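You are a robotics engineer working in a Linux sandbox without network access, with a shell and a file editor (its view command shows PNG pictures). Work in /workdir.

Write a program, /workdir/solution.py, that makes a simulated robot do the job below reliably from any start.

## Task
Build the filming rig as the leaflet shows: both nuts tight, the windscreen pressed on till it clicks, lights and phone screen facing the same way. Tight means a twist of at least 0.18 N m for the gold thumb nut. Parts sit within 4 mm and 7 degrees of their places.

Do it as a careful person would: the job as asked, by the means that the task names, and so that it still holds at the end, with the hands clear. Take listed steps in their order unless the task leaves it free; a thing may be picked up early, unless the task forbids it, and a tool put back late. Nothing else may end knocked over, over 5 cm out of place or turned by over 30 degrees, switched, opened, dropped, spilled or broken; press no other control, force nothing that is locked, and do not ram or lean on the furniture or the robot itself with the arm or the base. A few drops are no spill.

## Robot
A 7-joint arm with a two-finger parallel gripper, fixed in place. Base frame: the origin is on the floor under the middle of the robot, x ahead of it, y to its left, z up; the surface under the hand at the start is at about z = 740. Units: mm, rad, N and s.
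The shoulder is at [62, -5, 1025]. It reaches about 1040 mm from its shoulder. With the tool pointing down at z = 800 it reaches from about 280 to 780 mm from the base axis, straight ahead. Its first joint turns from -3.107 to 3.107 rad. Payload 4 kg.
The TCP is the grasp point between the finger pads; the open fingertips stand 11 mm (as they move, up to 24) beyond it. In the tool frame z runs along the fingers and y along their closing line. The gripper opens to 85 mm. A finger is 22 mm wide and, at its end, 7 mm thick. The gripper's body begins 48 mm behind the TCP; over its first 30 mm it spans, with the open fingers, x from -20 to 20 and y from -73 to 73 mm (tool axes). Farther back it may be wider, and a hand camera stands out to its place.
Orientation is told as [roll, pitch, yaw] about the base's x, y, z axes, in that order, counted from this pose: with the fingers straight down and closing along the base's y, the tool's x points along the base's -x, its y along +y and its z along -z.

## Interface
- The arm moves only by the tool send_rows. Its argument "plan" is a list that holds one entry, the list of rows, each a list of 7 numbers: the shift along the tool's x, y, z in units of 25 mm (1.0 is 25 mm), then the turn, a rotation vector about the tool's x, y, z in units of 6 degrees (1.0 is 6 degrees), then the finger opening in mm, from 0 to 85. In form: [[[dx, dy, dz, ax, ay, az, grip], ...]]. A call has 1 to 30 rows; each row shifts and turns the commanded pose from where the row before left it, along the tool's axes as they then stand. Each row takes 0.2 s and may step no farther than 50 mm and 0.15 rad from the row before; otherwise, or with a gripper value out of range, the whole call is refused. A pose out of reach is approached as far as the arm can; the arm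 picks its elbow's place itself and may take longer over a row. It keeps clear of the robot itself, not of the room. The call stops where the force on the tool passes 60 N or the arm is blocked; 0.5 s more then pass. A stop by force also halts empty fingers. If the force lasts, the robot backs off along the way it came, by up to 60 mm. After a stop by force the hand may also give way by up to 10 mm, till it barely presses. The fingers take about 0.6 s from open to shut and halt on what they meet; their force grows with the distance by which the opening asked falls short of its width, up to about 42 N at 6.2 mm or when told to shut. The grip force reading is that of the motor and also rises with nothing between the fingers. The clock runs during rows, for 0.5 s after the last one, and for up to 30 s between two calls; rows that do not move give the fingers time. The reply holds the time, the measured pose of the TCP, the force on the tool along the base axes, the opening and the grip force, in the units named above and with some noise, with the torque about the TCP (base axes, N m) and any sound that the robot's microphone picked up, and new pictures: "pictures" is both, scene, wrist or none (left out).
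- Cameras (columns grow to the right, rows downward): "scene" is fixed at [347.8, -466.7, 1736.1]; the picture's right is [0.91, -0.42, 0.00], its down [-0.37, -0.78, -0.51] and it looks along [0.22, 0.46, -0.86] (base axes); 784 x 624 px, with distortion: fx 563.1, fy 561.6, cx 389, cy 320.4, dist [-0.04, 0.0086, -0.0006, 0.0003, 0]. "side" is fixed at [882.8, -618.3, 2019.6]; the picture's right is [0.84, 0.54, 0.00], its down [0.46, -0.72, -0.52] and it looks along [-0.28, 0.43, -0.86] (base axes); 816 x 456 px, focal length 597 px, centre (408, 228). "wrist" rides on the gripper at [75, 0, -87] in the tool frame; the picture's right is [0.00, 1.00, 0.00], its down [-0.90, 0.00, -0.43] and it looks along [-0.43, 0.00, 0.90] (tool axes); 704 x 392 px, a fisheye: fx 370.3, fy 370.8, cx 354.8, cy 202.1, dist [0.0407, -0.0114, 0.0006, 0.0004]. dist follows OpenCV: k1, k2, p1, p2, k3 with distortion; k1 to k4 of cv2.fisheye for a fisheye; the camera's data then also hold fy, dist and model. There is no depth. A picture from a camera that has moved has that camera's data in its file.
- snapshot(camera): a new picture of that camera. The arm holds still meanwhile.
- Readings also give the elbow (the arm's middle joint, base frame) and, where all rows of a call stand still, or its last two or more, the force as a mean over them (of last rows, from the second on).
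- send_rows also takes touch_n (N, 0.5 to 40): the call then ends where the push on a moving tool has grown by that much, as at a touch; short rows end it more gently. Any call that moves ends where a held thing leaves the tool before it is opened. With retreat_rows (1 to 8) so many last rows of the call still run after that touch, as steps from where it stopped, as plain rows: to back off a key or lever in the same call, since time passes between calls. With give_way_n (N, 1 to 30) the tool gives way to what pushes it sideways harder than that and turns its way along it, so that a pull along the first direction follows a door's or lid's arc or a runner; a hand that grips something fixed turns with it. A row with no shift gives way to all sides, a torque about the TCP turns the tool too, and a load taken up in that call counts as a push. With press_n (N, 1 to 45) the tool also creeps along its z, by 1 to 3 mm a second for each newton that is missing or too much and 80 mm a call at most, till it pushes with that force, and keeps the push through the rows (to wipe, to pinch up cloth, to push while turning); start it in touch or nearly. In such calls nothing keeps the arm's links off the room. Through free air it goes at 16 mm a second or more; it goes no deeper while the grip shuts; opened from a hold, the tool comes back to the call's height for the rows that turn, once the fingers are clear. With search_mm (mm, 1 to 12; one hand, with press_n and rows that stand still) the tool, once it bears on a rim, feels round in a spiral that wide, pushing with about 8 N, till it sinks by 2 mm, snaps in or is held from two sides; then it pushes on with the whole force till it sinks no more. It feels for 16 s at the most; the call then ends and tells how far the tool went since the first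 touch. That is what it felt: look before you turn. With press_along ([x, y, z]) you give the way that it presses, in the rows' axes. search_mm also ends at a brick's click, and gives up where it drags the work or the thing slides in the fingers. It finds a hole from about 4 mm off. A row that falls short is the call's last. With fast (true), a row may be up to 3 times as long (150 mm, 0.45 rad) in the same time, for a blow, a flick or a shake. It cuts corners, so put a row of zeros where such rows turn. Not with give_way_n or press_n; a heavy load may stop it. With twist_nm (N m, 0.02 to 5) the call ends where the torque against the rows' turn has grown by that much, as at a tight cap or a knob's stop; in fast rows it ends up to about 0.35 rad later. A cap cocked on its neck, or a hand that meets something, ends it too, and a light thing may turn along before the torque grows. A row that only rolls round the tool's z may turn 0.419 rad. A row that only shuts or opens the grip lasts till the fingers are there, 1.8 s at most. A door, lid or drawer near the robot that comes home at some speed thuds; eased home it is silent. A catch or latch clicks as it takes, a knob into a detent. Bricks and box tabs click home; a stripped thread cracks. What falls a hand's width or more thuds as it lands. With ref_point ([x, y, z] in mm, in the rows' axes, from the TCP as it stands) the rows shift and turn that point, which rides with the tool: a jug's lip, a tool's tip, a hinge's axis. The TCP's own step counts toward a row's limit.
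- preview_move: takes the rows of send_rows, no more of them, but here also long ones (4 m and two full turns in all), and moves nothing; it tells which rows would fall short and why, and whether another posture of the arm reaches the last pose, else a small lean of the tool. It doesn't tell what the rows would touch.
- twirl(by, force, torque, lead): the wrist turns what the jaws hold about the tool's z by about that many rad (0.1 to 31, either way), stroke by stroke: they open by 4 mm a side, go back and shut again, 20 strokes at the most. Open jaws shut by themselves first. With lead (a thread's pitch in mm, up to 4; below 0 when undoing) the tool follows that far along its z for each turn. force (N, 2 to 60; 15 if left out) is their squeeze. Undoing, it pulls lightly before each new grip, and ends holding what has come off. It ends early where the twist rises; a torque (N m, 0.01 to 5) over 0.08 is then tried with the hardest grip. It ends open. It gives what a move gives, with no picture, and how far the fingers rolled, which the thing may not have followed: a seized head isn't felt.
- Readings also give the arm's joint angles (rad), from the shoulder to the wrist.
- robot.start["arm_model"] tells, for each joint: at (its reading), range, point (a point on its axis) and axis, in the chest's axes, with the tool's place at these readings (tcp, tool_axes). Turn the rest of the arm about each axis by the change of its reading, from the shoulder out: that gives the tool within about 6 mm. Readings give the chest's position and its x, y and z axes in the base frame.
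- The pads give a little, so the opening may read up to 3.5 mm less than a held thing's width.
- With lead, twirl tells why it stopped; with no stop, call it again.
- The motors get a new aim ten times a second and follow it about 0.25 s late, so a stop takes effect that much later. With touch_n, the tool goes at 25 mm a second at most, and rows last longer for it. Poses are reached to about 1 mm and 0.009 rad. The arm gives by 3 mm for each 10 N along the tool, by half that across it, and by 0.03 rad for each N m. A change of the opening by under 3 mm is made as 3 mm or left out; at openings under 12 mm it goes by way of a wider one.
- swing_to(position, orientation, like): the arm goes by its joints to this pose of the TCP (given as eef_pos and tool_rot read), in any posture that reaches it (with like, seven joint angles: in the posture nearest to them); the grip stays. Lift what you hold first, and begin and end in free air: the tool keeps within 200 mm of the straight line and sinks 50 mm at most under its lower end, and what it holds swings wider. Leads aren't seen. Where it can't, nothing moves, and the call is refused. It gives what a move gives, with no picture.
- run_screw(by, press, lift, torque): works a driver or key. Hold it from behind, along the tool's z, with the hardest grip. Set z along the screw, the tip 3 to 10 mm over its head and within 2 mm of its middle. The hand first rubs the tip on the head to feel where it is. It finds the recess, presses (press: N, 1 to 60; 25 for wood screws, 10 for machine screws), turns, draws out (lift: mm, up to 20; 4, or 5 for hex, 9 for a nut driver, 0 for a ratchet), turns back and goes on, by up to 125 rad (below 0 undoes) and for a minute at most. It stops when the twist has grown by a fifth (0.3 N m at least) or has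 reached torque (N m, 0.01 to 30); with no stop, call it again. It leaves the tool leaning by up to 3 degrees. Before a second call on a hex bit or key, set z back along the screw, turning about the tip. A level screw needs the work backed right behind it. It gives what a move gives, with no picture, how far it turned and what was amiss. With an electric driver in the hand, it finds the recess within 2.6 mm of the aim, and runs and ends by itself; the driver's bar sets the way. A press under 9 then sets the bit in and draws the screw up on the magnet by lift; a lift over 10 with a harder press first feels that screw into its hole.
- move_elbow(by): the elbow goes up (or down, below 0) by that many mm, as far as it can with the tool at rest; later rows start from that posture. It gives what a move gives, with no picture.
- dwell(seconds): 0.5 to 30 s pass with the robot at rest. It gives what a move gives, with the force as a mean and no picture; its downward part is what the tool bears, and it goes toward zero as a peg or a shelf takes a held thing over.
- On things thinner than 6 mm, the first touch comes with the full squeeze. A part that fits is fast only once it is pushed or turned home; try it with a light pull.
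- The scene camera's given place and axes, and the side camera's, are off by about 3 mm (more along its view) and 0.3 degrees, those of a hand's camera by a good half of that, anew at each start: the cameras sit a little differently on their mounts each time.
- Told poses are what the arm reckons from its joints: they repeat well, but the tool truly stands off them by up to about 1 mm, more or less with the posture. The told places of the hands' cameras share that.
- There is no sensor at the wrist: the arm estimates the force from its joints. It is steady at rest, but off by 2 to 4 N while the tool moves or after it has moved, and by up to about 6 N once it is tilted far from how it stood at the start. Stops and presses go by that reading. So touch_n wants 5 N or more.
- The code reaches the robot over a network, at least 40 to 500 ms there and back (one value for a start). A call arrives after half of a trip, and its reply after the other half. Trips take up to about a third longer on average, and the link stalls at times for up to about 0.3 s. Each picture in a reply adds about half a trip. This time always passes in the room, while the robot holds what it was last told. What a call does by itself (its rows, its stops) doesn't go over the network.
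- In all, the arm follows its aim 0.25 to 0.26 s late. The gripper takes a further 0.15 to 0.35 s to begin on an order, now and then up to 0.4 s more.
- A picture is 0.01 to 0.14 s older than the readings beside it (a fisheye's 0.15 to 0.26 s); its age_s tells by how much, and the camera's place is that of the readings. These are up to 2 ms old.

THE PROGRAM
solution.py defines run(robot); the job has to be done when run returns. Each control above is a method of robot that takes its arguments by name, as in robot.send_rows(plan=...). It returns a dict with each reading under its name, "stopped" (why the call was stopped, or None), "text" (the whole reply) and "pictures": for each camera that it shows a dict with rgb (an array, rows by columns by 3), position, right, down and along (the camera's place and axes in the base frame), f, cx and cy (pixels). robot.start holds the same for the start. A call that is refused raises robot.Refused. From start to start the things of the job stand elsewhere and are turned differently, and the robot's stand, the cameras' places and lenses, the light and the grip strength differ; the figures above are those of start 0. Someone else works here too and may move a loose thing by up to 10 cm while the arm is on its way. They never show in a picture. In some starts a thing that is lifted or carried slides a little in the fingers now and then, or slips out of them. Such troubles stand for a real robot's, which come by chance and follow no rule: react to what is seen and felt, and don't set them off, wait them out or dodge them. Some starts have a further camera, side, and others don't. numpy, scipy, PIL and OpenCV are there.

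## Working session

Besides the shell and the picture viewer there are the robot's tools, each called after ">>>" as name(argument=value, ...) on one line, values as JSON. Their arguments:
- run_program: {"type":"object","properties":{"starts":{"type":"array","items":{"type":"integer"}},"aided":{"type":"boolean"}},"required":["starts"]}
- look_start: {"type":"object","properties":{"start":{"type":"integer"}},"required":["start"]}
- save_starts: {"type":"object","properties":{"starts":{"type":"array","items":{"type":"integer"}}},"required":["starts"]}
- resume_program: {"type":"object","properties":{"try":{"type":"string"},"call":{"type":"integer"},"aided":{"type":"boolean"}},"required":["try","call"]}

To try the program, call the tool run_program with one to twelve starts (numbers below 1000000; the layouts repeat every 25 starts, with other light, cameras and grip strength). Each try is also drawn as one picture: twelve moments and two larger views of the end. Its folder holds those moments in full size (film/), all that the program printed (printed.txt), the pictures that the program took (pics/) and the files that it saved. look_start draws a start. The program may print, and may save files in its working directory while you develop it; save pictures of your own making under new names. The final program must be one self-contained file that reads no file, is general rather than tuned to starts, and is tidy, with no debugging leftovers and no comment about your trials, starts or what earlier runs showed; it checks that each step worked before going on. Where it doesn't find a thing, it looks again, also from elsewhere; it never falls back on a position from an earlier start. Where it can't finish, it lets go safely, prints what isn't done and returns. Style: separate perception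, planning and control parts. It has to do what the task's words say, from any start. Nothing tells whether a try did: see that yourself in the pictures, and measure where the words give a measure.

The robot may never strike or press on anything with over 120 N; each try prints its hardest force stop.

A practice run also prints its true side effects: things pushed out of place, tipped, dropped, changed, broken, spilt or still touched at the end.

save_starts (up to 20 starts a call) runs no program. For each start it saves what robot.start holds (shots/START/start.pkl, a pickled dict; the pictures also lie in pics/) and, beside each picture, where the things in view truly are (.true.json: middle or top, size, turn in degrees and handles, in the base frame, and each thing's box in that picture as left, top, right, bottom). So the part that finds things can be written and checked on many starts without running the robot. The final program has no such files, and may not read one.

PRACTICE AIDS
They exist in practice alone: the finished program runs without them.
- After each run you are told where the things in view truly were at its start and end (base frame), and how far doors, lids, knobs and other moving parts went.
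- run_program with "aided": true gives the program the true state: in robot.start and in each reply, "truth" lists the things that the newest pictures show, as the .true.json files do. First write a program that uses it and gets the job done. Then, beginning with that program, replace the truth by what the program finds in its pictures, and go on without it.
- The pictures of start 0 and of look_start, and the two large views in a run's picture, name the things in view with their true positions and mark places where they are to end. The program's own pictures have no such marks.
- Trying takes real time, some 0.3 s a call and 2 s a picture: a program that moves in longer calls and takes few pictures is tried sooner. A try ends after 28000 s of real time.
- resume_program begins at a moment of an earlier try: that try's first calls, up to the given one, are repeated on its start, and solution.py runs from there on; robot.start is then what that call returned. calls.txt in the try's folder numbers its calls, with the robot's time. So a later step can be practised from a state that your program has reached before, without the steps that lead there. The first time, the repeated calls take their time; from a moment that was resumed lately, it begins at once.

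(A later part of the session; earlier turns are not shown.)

>>> run_program(starts=[50,51,52,53,54,55,56,57], aided=true)

```text
start 50: the program ran to its end; ended at 1215 s after 461 calls; force stops 0; side effects: none; picture: runs/017_start50/film.png
truly, at the start (base frame, mm): filming rig base middle [517.0, 259.0, 786.0], turned -175.0 degrees; white battery pack middle [485.0, 477.0, 752.0], turned 11.0 degrees; pink rig bar middle [707.0, 115.0, 748.0], turned -87.0 degrees; stand ring light middle [597.0, -315.0, 827.0], turned 180.0 degrees; blue phone cradle middle [460.0, -249.0, 773.0], turned 67.0 degrees; grey fill light middle [493.0, -3.0, 751.0], turned -13.0 degrees; red microphone mount middle [675.0, -370.0, 760.0], turned -108.0 degrees; black pop shield middle [597.0, -45.0, 806.0], turned 180.0 degrees; purple phone middle [602.0, 494.0, 814.0], turned 17.0 degrees; yellow light filter middle [622.0, 427.0, 780.0], turned 17.0 degrees; silver pencil microphone middle [635.0, 383.0, 797.0], turned 17.0 degrees; gold thumb nut middle [660.0, -162.0, 747.0], turned 88.0 degrees; gold thumb nut middle [707.0, -177.0, 747.0], turned -169.0 degrees; orange windscreen middle [654.0, 560.0, 760.0], turned -175.0 degrees
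truly, at the end (base frame, mm): filming rig base middle [517.0, 259.0, 786.0], turned -175.0 degrees; white battery pack middle [517.0, 259.0, 766.0], turned -175.0 degrees; pink rig bar middle [518.0, 259.0, 814.0], turned -175.0 degrees; stand ring light middle [340.0, 243.0, 887.0], turned 5.0 degrees; blue phone cradle middle [518.0, 259.0, 840.0], turned -174.0 degrees; grey fill light middle [695.0, 275.0, 847.0], turned 6.0 degrees; red microphone mount middle [637.0, 254.0, 837.0], turned 5.0 degrees; black pop shield middle [639.0, 230.0, 894.0], turned -174.0 degrees; purple phone middle [517.0, 260.0, 912.0], turned -174.0 degrees; yellow light filter middle [695.0, 269.0, 876.0], turned 5.0 degrees; silver pencil microphone middle [635.0, 270.0, 889.0], turned 6.0 degrees; gold thumb nut middle [587.0, 265.0, 829.0], turned 74.0 degrees; gold thumb nut middle [448.0, 253.0, 829.0], turned -177.0 degrees; orange windscreen middle [656.0, 561.0, 760.0], turned 176.0 degrees; slotted block middle [619.0, 435.0, 752.0], turned 107.0 degrees
[461] Step 7: the fingers missed the windscreen.

start 51: the program ran to its end; ended at 1133 s after 421 calls; force stops 0; side effects: rig filter is still touched; picture: runs/017_start51/film.png
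truly, at the start (base frame, mm): filming rig base middle [562.0, 214.0, 786.0], turned 79.0 degrees; white battery pack middle [346.0, 356.0, 752.0], turned 6.0 degrees; pink rig bar middle [704.0, 388.0, 748.0], turned 88.0 degrees; stand ring light middle [634.0, -232.0, 827.0], turned 169.0 degrees; blue phone cradle middle [412.0, 28.0, 773.0], turned 23.0 degrees; grey fill light middle [396.0, -76.0, 751.0], turned -84.0 degrees; red microphone mount middle [570.0, -196.0, 760.0], turned 84.0 degrees; black pop shield middle [684.0, 33.0, 806.0], turned 169.0 degrees; purple phone middle [617.0, 526.0, 814.0], turned -16.0 degrees; yellow light filter middle [598.0, 458.0, 780.0], turned -16.0 degrees; silver pencil microphone middle [585.0, 414.0, 797.0], turned -16.0 degrees; gold thumb nut middle [470.0, -238.0, 747.0], turned 151.0 degrees; gold thumb nut middle [447.0, 92.0, 747.0], turned 158.0 degrees; orange windscreen middle [475.0, 367.0, 760.0], turned -14.0 degrees; slotted block middle [600.0, 467.0, 752.0], turned 74.0 degrees
truly, at the end (base frame, mm): filming rig base middle [544.0, 216.0, 786.0], turned 88.0 degrees; white battery pack middle [544.0, 216.0, 766.0], turned 88.0 degrees; pink rig bar middle [544.0, 215.0, 814.0], turned 88.0 degrees; stand ring light middle [539.0, 37.0, 887.0], turned 88.0 degrees; blue phone cradle middle [544.0, 215.0, 840.0], turned 88.0 degrees; grey fill light middle [549.0, 393.0, 847.0], turned 88.0 degrees; red microphone mount middle [563.0, 333.0, 837.0], turned 88.0 degrees; black pop shield middle [684.0, 33.0, 806.0], turned 169.0 degrees; purple phone middle [543.0, 215.0, 912.0], turned 88.0 degrees; yellow light filter middle [573.0, 391.0, 935.0], turned -93.0 degrees; silver pencil microphone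 middle [546.0, 333.0, 889.0], turned -2.0 degrees; gold thumb nut middle [546.0, 286.0, 829.0], turned 144.0 degrees; gold thumb nut middle [542.0, 146.0, 829.0], turned 139.0 degrees; orange windscreen middle [475.0, 367.0, 760.0], turned -14.0 degrees; slotted block middle [600.0, 467.0, 752.0], turned 74.0 degrees
[421] Step 6: there is no place for the light filter.

start 52: the program ran to its end; ended at 1298 s after 529 calls; force stops 0; side effects: none; picture: runs/017_start52/film.png
truly, at the start (base frame, mm): filming rig base middle [560.0, 144.0, 786.0], turned -83.0 degrees; white battery pack middle [407.0, 218.0, 752.0], turned -14.0 degrees; pink rig bar middle [701.0, 116.0, 748.0], turned -94.0 degrees; stand ring light middle [597.0, -315.0, 827.0], turned 180.0 degrees; blue phone cradle middle [515.0, -98.0, 773.0], turned 137.0 degrees; grey fill light middle [433.0, -22.0, 751.0], turned -158.0 degrees; red microphone mount middle [714.0, -150.0, 760.0], turned -19.0 degrees; black pop shield middle [597.0, -45.0, 806.0], turned 180.0 degrees; purple phone middle [584.0, 441.0, 814.0], turned -4.0 degrees; yellow light filter middle [580.0, 371.0, 780.0], turned -4.0 degrees; silver pencil microphone middle [577.0, 325.0, 797.0], turned -4.0 degrees; gold thumb nut middle [438.0, -128.0, 747.0], turned 117.0 degrees; gold thumb nut middle [429.0, 98.0, 747.0], turned -155.0 degrees; orange windscreen middle [576.0, 503.0, 760.0], turned -78.0 degrees; slotted block middle [580.0, 380.0, 752.0], turned 86.0 degrees
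truly, at the end (base frame, mm): filming rig base middle [588.0, 146.0, 786.0], turned -67.0 degrees; white battery pack middle [588.0, 146.0, 766.0], turned -67.0 degrees; pink rig bar middle [587.0, 145.0, 814.0], turned -67.0 degrees; stand ring light middle [658.0, -19.0, 887.0], turned 113.0 degrees; blue phone cradle middle [587.0, 145.0, 840.0], turned 113.0 degrees; grey fill light middle [518.0, 309.0, 847.0], turned 113.0 degrees; red microphone mount middle [555.0, 260.0, 837.0], turned 113.0 degrees; black pop shield middle [577.0, 269.0, 894.0], turned 113.0 degrees; purple phone middle [587.0, 145.0, 912.0], turned 113.0 degrees; yellow light filter middle [566.0, 332.0, 765.0], turned -67.0 degrees; silver pencil microphone middle [540.0, 253.0, 889.0], turned -9.0 degrees; gold thumb nut middle [560.0, 210.0, 829.0], turned 98.0 degrees; gold thumb nut middle [615.0, 81.0, 829.0], turned -172.0 degrees; orange windscreen middle [540.0, 253.0, 936.0], turned -81.0 degrees; slotted block middle [580.0, 380.0, 752.0], turned 86.0 degrees; filming rig leaflet middle [870.0, 255.0, 873.0], turned -89.0 degrees
[529]   confirm -0.79 0.10(0.92/0.12/44)[-0.12 -0.93 -0.79] [-0.29 -0.04 -0.01]  T[ 0.3 -0.8 -0.8] t0

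start 53: the program ran to its end; ended at 1020 s after 405 calls; force stops 0; side effects: none; picture: runs/017_start53/film.png
truly, at the start (base frame, mm): filming rig base middle [501.0, 262.0, 786.0], turned -177.0 degrees; white battery pack middle [502.0, 403.0, 752.0], turned -175.0 degrees; pink rig bar middle [667.0, 197.0, 748.0], turned -88.0 degrees; stand ring light middle [590.0, -211.0, 827.0], turned 180.0 degrees; blue phone cradle middle [358.0, -21.0, 773.0], turned 93.0 degrees; grey fill light middle [466.0, -254.0, 771.0], turned 64.0 degrees; red microphone mount middle [685.0, -76.0, 760.0], turned 163.0 degrees; black pop shield middle [590.0, 59.0, 806.0], turned 180.0 degrees; purple phone middle [627.0, 590.0, 814.0], turned -31.0 degrees; yellow light filter middle [592.0, 529.0, 780.0], turned -31.0 degrees; silver pencil microphone middle [568.0, 490.0, 797.0], turned -31.0 degrees; gold thumb nut middle [568.0, 165.0, 747.0], turned 135.0 degrees; gold thumb nut middle [474.0, -79.0, 747.0], turned 69.0 degrees; orange windscreen middle [495.0, 729.0, 760.0], turned 140.0 degrees; peg block middle [590.0, -76.0, 751.0], turned -90.0 degrees
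truly, at the end (base frame, mm): filming rig base middle [501.0, 262.0, 786.0], turned -177.0 degrees; white battery pack middle [501.0, 262.0, 766.0], turned -177.0 degrees; pink rig bar middle [501.0, 262.0, 814.0], turned -177.0 degrees; stand ring light middle [323.0, 253.0, 887.0], turned 3.0 degrees; blue phone cradle middle [501.0, 262.0, 840.0], turned -177.0 degrees; grey fill light middle [679.0, 270.0, 847.0], turned 3.0 degrees; red microphone mount middle [619.0, 252.0, 837.0], turned 3.0 degrees; black pop shield middle [621.0, 229.0, 895.0], turned -177.0 degrees; purple phone middle [502.0, 262.0, 912.0], turned -177.0 degrees; yellow light filter middle [679.0, 265.0, 876.0], turned 4.0 degrees; silver pencil microphone middle [619.0, 268.0, 889.0], turned -30.0 degrees; gold thumb nut middle [571.0, 266.0, 829.0], turned 128.0 degrees; gold thumb nut middle [431.0, 259.0, 829.0], turned 63.0 degrees; orange windscreen middle [619.0, 268.0, 936.0], turned 163.0 degrees; filming rig leaflet middle [845.0, 341.0, 873.0], turned -95.0 degrees; slotted block middle [596.0, 538.0, 752.0], turned 59.0 degrees
[405]   confirm 0.87 0.07(0.91/0.09/44)[-0.09  0.06  0.87] [-0.1  -0.11  0.  ]  T[-0.2 -0.8 -0.8] t0

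start 54: the program ran to its end; ended at 1137 s after 370 calls; force stops 0; side effects: rig ring on the floor; picture: runs/017_start54/film.png
truly, at the start (base frame, mm): filming rig base middle [612.0, 135.0, 786.0], turned -90.0 degrees; white battery pack middle [484.0, 469.0, 752.0], turned 13.0 degrees; pink rig bar middle [467.0, 195.0, 748.0], turned -104.0 degrees; stand ring light middle [626.0, -345.0, 827.0], turned 176.0 degrees; blue phone cradle middle [487.0, -205.0, 773.0], turned -109.0 degrees; grey fill light middle [727.0, -140.0, 751.0], turned 30.0 degrees; red microphone mount middle [776.0, 46.0, 760.0], turned 143.0 degrees; black pop shield middle [645.0, -76.0, 806.0], turned 176.0 degrees; purple phone middle [591.0, 457.0, 814.0], turned 25.0 degrees; yellow light filter middle [620.0, 393.0, 780.0], turned 25.0 degrees; silver pencil microphone middle [639.0, 351.0, 797.0], turned 25.0 degrees; gold thumb nut middle [472.0, -45.0, 747.0], turned 150.0 degrees; gold thumb nut middle [707.0, 112.0, 747.0], turned 33.0 degrees; orange windscreen middle [830.0, 364.0, 760.0], turned 74.0 degrees
truly, at the end (base frame, mm): filming rig base middle [605.0, 129.0, 786.0], turned -107.0 degrees; white battery pack middle [605.0, 129.0, 766.0], turned 73.0 degrees; pink rig bar middle [605.0, 129.0, 814.0], turned -107.0 degrees; stand ring light middle [-19.0, -242.0, 53.0], turned 6.0 degrees; blue phone cradle middle [605.0, 129.0, 840.0], turned -107.0 degrees; grey fill light middle [656.0, 300.0, 847.0], turned 73.0 degrees; red microphone mount middle [653.0, 238.0, 837.0], turned 73.0 degrees; black pop shield middle [645.0, -76.0, 806.0], turned 176.0 degrees; purple phone middle [591.0, 457.0, 814.0], turned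 25.0 degrees; yellow light filter middle [620.0, 393.0, 780.0], turned 25.0 degrees; silver pencil microphone middle [639.0, 351.0, 797.0], turned 25.0 degrees; gold thumb nut middle [585.0, 62.0, 829.0], turned 159.0 degrees; gold thumb nut middle [625.0, 196.0, 829.0], turned 36.0 degrees; orange windscreen middle [830.0, 364.0, 760.0], turned 74.0 degrees; peg block middle [635.0, -210.0, 751.0], turned -94.0 degrees; white cube charger middle [555.0, -635.0, 758.0], turned -75.0 degrees
[370] Step 5: no way was found to take the ring light.

start 55: the program ran to its end; ended at 1171 s after 450 calls; force stops 0; side effects: none; picture: runs/017_start55/film.png
truly, at the start (base frame, mm): filming rig base middle [391.0, 215.0, 786.0], turned -161.0 degrees; white battery pack middle [683.0, 405.0, 752.0], turned -75.0 degrees; pink rig bar middle [658.0, 102.0, 748.0], turned -94.0 degrees; stand ring light middle [597.0, -415.0, 827.0], turned 180.0 degrees; blue phone cradle middle [340.0, -39.0, 773.0], turned 70.0 degrees; grey fill light middle [442.0, -429.0, 751.0], turned 134.0 degrees; red microphone mount middle [665.0, -252.0, 760.0], turned -8.0 degrees; black pop shield middle [597.0, -145.0, 806.0], turned 180.0 degrees; purple phone middle [574.0, 393.0, 814.0], turned -8.0 degrees; yellow light filter middle [564.0, 324.0, 780.0], turned -8.0 degrees; silver pencil microphone middle [558.0, 278.0, 797.0], turned -8.0 degrees; gold thumb nut middle [458.0, 63.0, 747.0], turned 67.0 degrees; gold thumb nut middle [463.0, -20.0, 747.0], turned -6.0 degrees; orange windscreen middle [413.0, 353.0, 760.0], turned -30.0 degrees; peg block middle [597.0, -280.0, 751.0], turned -90.0 degrees
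truly, at the end (base frame, mm): filming rig base middle [396.0, 200.0, 786.0], turned -170.0 degrees; white battery pack middle [396.0, 200.0, 766.0], turned 10.0 degrees; pink rig bar middle [395.0, 201.0, 814.0], turned -170.0 degrees; stand ring light middle [220.0, 169.0, 887.0], turned 10.0 degrees; blue phone cradle middle [396.0, 201.0, 840.0], turned 10.0 degrees; grey fill light middle [571.0, 232.0, 847.0], turned 10.0 degrees; red microphone mount middle [514.0, 207.0, 837.0], turned 10.0 degrees; black pop shield middle [519.0, 183.0, 894.0], turned -170.0 degrees; purple phone middle [396.0, 200.0, 912.0], turned 10.0 degrees; yellow light filter middle [572.0, 226.0, 876.0], turned 10.0 degrees; silver pencil microphone middle [512.0, 222.0, 889.0], turned -20.0 degrees; gold thumb nut middle [327.0, 188.0, 829.0], turned 7.0 degrees; gold thumb nut middle [464.0, 213.0, 829.0], turned 5.0 degrees; orange windscreen middle [512.0, 222.0, 936.0], turned 6.0 degrees; slotted block middle [566.0, 333.0, 752.0], turned 83.0 degrees; filming rig leaflet middle [851.0, 58.0, 873.0], turned -79.0 degrees
[450]   pressed -0.6 ['heard: snap']

start 56: the program ran to its end; ended at 257 s after 94 calls; force stops 0; side effects: none; picture: runs/017_start56/film.png
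truly, at the start (base frame, mm): filming rig base middle [576.0, 184.0, 786.0], turned -147.0 degrees; white battery pack middle [742.0, 461.0, 752.0], turned 56.0 degrees; pink rig bar middle [758.0, 155.0, 748.0], turned 90.0 degrees; stand ring light middle [662.0, -348.0, 827.0], turned -180.0 degrees; blue phone cradle middle [572.0, -283.0, 773.0], turned 29.0 degrees; grey fill light middle [598.0, 9.0, 751.0], turned 2.0 degrees; red microphone mount middle [736.0, -147.0, 760.0], turned 15.0 degrees; black pop shield middle [660.0, -78.0, 806.0], turned -180.0 degrees; purple phone middle [545.0, 480.0, 814.0], turned 27.0 degrees; yellow light filter middle [576.0, 417.0, 780.0], turned 27.0 degrees; silver pencil microphone middle [597.0, 376.0, 797.0], turned 27.0 degrees; gold thumb nut middle [553.0, -8.0, 747.0], turned 112.0 degrees; gold thumb nut middle [441.0, -3.0, 747.0], turned 3.0 degrees; orange windscreen middle [648.0, 579.0, 760.0], turned -54.0 degrees; slotted block middle [572.0, 425.0, 752.0], turned 117.0 degrees
truly, at the end (base frame, mm): filming rig base middle [576.0, 184.0, 786.0], turned -147.0 degrees; white battery pack middle [818.0, 454.0, 752.0], turned 56.0 degrees; pink rig bar middle [758.0, 155.0, 748.0], turned 90.0 degrees; stand ring light middle [662.0, -348.0, 827.0], turned -180.0 degrees; blue phone cradle middle [572.0, -283.0, 773.0], turned 29.0 degrees; grey fill light middle [396.0, -327.0, 751.0], turned 158.0 degrees; red microphone mount middle [736.0, -147.0, 760.0], turned 15.0 degrees; black pop shield middle [660.0, -78.0, 806.0], turned -180.0 degrees; purple phone middle [545.0, 480.0, 814.0], turned 27.0 degrees; yellow light filter middle [576.0, 417.0, 780.0], turned 27.0 degrees; silver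 pencil microphone middle [597.0, 376.0, 797.0], turned 27.0 degrees; gold thumb nut middle [553.0, -8.0, 747.0], turned 112.0 degrees; gold thumb nut middle [441.0, -3.0, 747.0], turned 3.0 degrees; orange windscreen middle [648.0, 579.0, 760.0], turned -54.0 degrees; slotted block middle [572.0, 425.0, 752.0], turned 117.0 degrees; filming rig leaflet middle [933.0, 193.0, 873.0], turned -87.0 degrees
[94] Step 2: no way was found to take the battery.

start 57: the program ran to its end; ended at 408 s after 131 calls; force stops 0; side effects: none; picture: runs/017_start57/film.png
truly, at the start (base frame, mm): filming rig base middle [477.0, 158.0, 786.0], turned -135.0 degrees; white battery pack middle [370.0, 357.0, 752.0], turned 100.0 degrees; pink rig bar middle [682.0, 370.0, 748.0], turned -86.0 degrees; stand ring light middle [581.0, -325.0, 827.0], turned 177.0 degrees; blue phone cradle middle [812.0, -234.0, 773.0], turned -156.0 degrees; grey fill light middle [700.0, -66.0, 751.0], turned -101.0 degrees; red microphone mount middle [374.0, -94.0, 760.0], turned -148.0 degrees; black pop shield middle [596.0, -56.0, 806.0], turned 177.0 degrees; purple phone middle [559.0, 487.0, 814.0], turned 1.0 degrees; yellow light filter middle [561.0, 417.0, 780.0], turned 1.0 degrees; silver pencil microphone middle [562.0, 371.0, 797.0], turned 1.0 degrees; gold thumb nut middle [838.0, -121.0, 747.0], turned -66.0 degrees; gold thumb nut middle [430.0, -2.0, 747.0], turned -22.0 degrees; orange windscreen middle [589.0, 308.0, 760.0], turned 94.0 degrees; peg block middle [589.0, -190.0, 751.0], turned -93.0 degrees
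truly, at the end (base frame, mm): filming rig base middle [487.0, 147.0, 786.0], turned -143.0 degrees; white battery pack middle [487.0, 147.0, 766.0], turned 37.0 degrees; pink rig bar middle [487.0, 147.0, 814.0], turned -143.0 degrees; stand ring light middle [581.0, -325.0, 827.0], turned 177.0 degrees; blue phone cradle middle [812.0, -234.0, 773.0], turned -156.0 degrees; grey fill light middle [357.0, 546.0, 751.0], turned -112.0 degrees; red microphone mount middle [374.0, -94.0, 760.0], turned -148.0 degrees; black pop shield middle [596.0, -56.0, 806.0], turned 177.0 degrees; purple phone middle [559.0, 487.0, 814.0], turned 1.0 degrees; yellow light filter middle [561.0, 417.0, 780.0], turned 1.0 degrees; silver pencil microphone middle [562.0, 371.0, 797.0], turned 1.0 degrees; gold thumb nut middle [838.0, -121.0, 747.0], turned -66.0 degrees; gold thumb nut middle [430.0, -2.0, 747.0], turned -22.0 degrees; orange windscreen middle [589.0, 308.0, 760.0], turned 94.0 degrees; slotted block middle [561.0, 426.0, 752.0], turned 91.0 degrees; filming rig leaflet middle [841.0, 247.0, 873.0], turned -93.0 degrees
[131] Step 4: no way was found to take the thumb nut.
```

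```bash
cd /workdir; ls -la --time-style=full-iso runs/017_start5*/notes.txt | awk '{print $7,$9}' | cut -c1-8,19-; ls runs/017_start50; du -sh runs; df -h /workdir | tail -1; for s in 50 51 52 53 54 55 56 57; do echo "#### $s"; grep -E "Step|While|SLIP|CHANGES|SOUND|enter False|site|Trace|pressed|survey" runs/017_start$s/notes.txt | cut -c1-150 | awk '{k=$0; sub(/^\[[0-9]+\]/,"",k); if(k!=p)print; p=k}' | head -32; done
```

```text
14:47:00 runs/017_start50/notes.txt
14:47:17 runs/017_start51/notes.txt
14:49:49 runs/017_start52/notes.txt
14:46:48 runs/017_start53/notes.txt
14:47:50 runs/017_start54/notes.txt
14:47:46 runs/017_start55/notes.txt
14:33:33 runs/017_start56/notes.txt
14:37:46 runs/017_start57/notes.txt
calls.txt
film
film.png
log.pkl
notes.txt
pics
printed.txt
solution.py
862M	runs
/dev/vda        252G  2.4G   79G   3% /
#### 50
[20] survey [] []
[20] site (np.float64(-1.0), None, []) cpu 25.79
[88]   CHANGES [['thumb nut'], []]
[289]   pressed -0.07 []
[414] Step 7: the fingers missed the windscreen.
#### 51
[31] survey [] []
[31] site (np.float64(1.0), Drag(side=1, angle=0.17453292519943295, slide=0), ['microphone mount', 'fill light']) cpu 58.38
[47] site (np.float64(1.0), None, ['microphone mount', 'fill light']) cpu 62.15
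[107]   enter False (0, False) short 4.55 [1.05 0.24]
[161]   pressed 1.11 []
[388]   load 0.80/41 SLIP [-32.82   0.    -6.9 ] [ -0.   -27.18  -0.  ]  T[18.6 -1.7  1.2] t1
[394]   enter False (0, False) short -8.8 [0.87 0.03]
[399]   enter False (0, True) short -9.86 [0.8 0.1]
[402]   load 0.94/40 SLIP [-1.05 -0.   -1.95] [ 0.03 -0.61 -0.04]  T[16.7 -1.9  9.2] t27
[404]   enter False (1.5, False) short -7.09 [ 0.63 -0.07]
[409]   enter False (-1.5, False) short -5.31 [-2.05  0.69]
[416]   enter False (0, True) short -9.18 [0.67 0.58]
[421] Step 6: the light filter sits badly in the fingers.
[421] Step 6: there is no place for the light filter.
#### 52
[20] survey [] []
[20] site (np.float64(-1.0), Drag(side=-1, angle=0.29670597283903605, slide=0), ['fill light']) cpu 33.13
[36] site (np.float64(-1.0), None, ['fill light']) cpu 36.14
[51]   load 0.69/100 SLIP [-6.89  0.02  9.8 ] [-0.03  2.08  0.  ]  T[0.2 0.9 9.4] t3
[70] Step 2: the battery slipped out of the fingers.
[98]   enter False (0, False) short 5.85 [0.6  0.08]
[125]   pressed 0.93 []
[161]   pressed 0.95 []
[247]   pressed -0.39 []
[260] Step 5: the fill light slipped out of the fingers.
[299]   pressed -0.59 []
[313]   load 0.58/210 SLIP [ 0.3  -0.1   5.61] [0.07 0.12 0.06]  T[ 1.3  0.1 -0.4] t0
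[384]   pressed -0.32 []
[420]   pressed -0.1 []
[436]   load 0.72/51 SLIP [ 8.02  1.29 -1.61] [-0.87  3.44  0.9 ]  T[ -2.2   6.6 -15.2] t2
[438]   load 0.71/39 SLIP [-23.65   0.96   6.63] [ -0.73 -23.79   0.66]  T[ 0.7 -4.9 -6.1] t5
[440]   load 0.73/36 SLIP [-8.15 -0.38  6.85] [ 0.27 -4.29  0.12]  T[ 1.5 -4.1  4.3] t14
[446]   enter False (0, False) short 47.84 [-0.27 -2.09]
[449]   load 0.76/39 SLIP [16.9  -1.28  7.64] [ 0.89 12.   -0.36]  T[-2.6  6.8  6.4] t18
[459] SOUND thud
[467]   pressed -5.51 ['heard: thud']
[502]   CHANGES [['windscreen'], []]
[515]   load 0.38/33 SLIP [13.39 -0.08 -2.43] [ 0.09 26.97 -0.  ]  T[-0.9 -1.3 -2.5] t0
[518]   load 0.26/27 SLIP [-5.44 -0.02  0.59] [  0.03 -16.17  -0.01]  T[-2.1 -1.8 -1.4] t27
[520]   load 0.95/35 SLIP [-6.97  0.09 -0.03] [ -0.14 -12.49  -0.02]  T[ 0.2  0.  -0. ] t11
[523] SOUND snap
#### 53
[19] survey [] []
[19] site (np.float64(1.0), None, ['fill light']) cpu 47.58
[102]   CHANGES [[], ['thumb nut']]
[195]   enter False (0, False) short 15.48 [0.11 0.11]
[381]   pressed -1.15 []
[395]   load 0.48/17 SLIP [0.88 0.   2.53] [0.01 4.33 0.  ]  T[ 0.3 -1.2  1.9] t0
[401] SOUND snap
#### 54
[31] survey [] []
[31] site (np.float64(1.0), Drag(side=1, angle=-0.17453292519943295, slide=0), ['fill light']) cpu 68.36
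[47] site (np.float64(1.0), Drag(side=1, angle=0.0, slide=-15), ['fill light']) cpu 74.4
[63] site (np.float64(1.0), Drag(side=1, angle=0.0, slide=-15), ['fill light']) cpu 80.69
[79] site (np.float64(1.0), Drag(side=-1, angle=-0.17453292519943295, slide=0), ['fill light']) cpu 90.56
[95] site (np.float64(1.0), None, ['fill light']) cpu 92.54
[110]   load 0.77/80 SLIP [-0.5   0.   -5.29] [ -0.15 -20.12  -0.03]  T[1.3 4.1 2.6] t85
[239]   enter False (0, False) short 12.84 [-0.12  0.31]
[274]   load 0.70/102 SLIP [-0.5   2.38  2.46] [-1.55  0.98  1.33]  T[-3.   2.5  0.4] t3
[281]   enter False (0, False) short 14.21 [0.64 0.2 ]
[307]   pressed -1.34 []
[341]   pressed -2.83 []
[356]   load 0.84/42 SLIP [-20.98  -0.02  -3.98] [-0.01 -8.65 -0.81]  T[-2.4 -3.2 -2.2] t2
[358] Step 5: the ring light sits badly in the fingers.
[366] SOUND thud, thud
[367] Step 5: no way was found to take the ring light.
#### 55
[20] survey [] []
[20] site (np.float64(1.0), Drag(side=1, angle=-0.17453292519943295, slide=0), ['fill light']) cpu 31.01
[36] site (np.float64(1.0), None, ['fill light']) cpu 33.33
[123]   load 0.81/25 SLIP [-0.63 -0.29 -0.39] [ 0.28 -4.18  0.04]  T[ 0.4 -0.9 -0.8] t1
[123] Step 4: the thumb nut sits badly in the fingers.
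[144]   load 0.81/27 SLIP [-0.68 -0.37  0.22] [ 0.35 -2.93  0.05]  T[ 1.   0.2 -0.1] t0
[168]   load 0.78/27 SLIP [-0.57 -0.31 -0.45] [ 0.3  -4.14  0.02]  T[ 0.1 -0.1 -0.1] t1
[168] Step 4: the thumb nut sits badly in the fingers.
[368]   load 0.90/46 SLIP [ 0.94 -0.92 -2.15] [ 0.65  3.56 -0.84]  T[ 0.9 -0.1 -3.1] t0
[389]   pressed 0.67 []
[403]   load 0.81/38 SLIP [-0.94 -1.13  1.17] [ 0.48 -0.28 -1.23]  T[ 0.5 -0.3  0.2] t0
[427]   load 0.35/27 SLIP [-3.86  0.01  5.28] [-0.   -4.89  0.  ]  T[0.2 2.4 4.9] t0
[444] SOUND snap
[450]   pressed -0.6 ['heard: snap']
#### 56
[31] survey ['phone'] []
[58] site (np.float64(-1.0), None, ['fill light']) cpu 92.06
[62]   CHANGES [['microphone'], []]
[76]   load 0.60/102 SLIP [-0.76 -0.04  4.38] [ 1.2  -0.74 -0.37]  T[0.2 1.6 2.5] t90
[90]   CHANGES [['battery'], []]
[90] Step 2: no way was found to take the battery.
#### 57
[20] survey [] []
[20] site (np.float64(1.0), Drag(side=1, angle=-0.17453292519943295, slide=0), ['thumb nut', 'thumb nut', 'fill light']) cpu 82.59
[36] site (np.float64(1.0), None, ['thumb nut', 'thumb nut', 'fill light']) cpu 107.4
[64]   CHANGES [['battery'], []]
[85]   enter False (0, False) short 4.72 [0.89 0.61]
[124] Step 4: no way was found to take the thumb nut.
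```

```bash
cd /workdir && ls && ls src dev && wc -l src/* && cat dev/build.sh && ls runs | tail -20
```

```text
__pycache__
dev
pics
runs
shots
solution.py
src
start0
tmp
dev:
base.py
build.sh
calls.py
cmdpose.py
crop.py
det.py
e1.py
e2.py
e3.py
e4.py
e5.py
e6.py
e7.py
ed.py
kin.py
lib.py
models.py
mont.py
pics.py
plan.py
rec.py
replay.py
worlds.py
x1.py

src:
00_head.py
10_geometry.py
20_parts.py
30_camera.py
40_finding.py
45_world.py
47_closeup.py
50_kinematics.py
55_space.py
60_grasps.py
65_steps.py
70_arm.py
75_worker.py
80_fitting.py
90_job.py
    13 src/00_head.py
   264 src/10_geometry.py
   246 src/20_parts.py
   252 src/30_camera.py
   212 src/40_finding.py
   102 src/45_world.py
    91 src/47_closeup.py
    61 src/50_kinematics.py
   181 src/55_space.py
   168 src/60_grasps.py
   181 src/65_steps.py
   122 src/70_arm.py
   219 src/75_worker.py
   126 src/80_fitting.py
    77 src/90_job.py
  2315 total
#!/bin/bash
# usage: build.sh final | build.sh STOP [RUN SEAT]
cd /workdir
if [ "$1" = final ]; then cat src/*.py > solution.py; else
cat src/*.py dev/rec.py $EXTRA > solution.py
python3 - "$@" >> solution.py <<'P'
import sys,pickle,base64
print('STOP =',sys.argv[1]); s=None
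if len(sys.argv)>2:
    k=sys.argv[3]; n,s=pickle.load(open(f'runs/{sys.argv[2]}/log.pkl','rb'))['states'][int(k) if k.isdigit() else k]; s=base64.b64encode(pickle.dumps(s)); print('resume at own call',n,file=sys.stderr)
print('STATE =',s)
P
fi
python3 -m py_compile solution.py && wc -l solution.py
010_start35
010_start41
010_start43
010_start46
010_start48
011_start8
012_start0
013_start0
014_start0
015_start0
016_start1
016_start3
017_start50
017_start51
017_start52
017_start53
017_start54
017_start55
017_start56
017_start57
```

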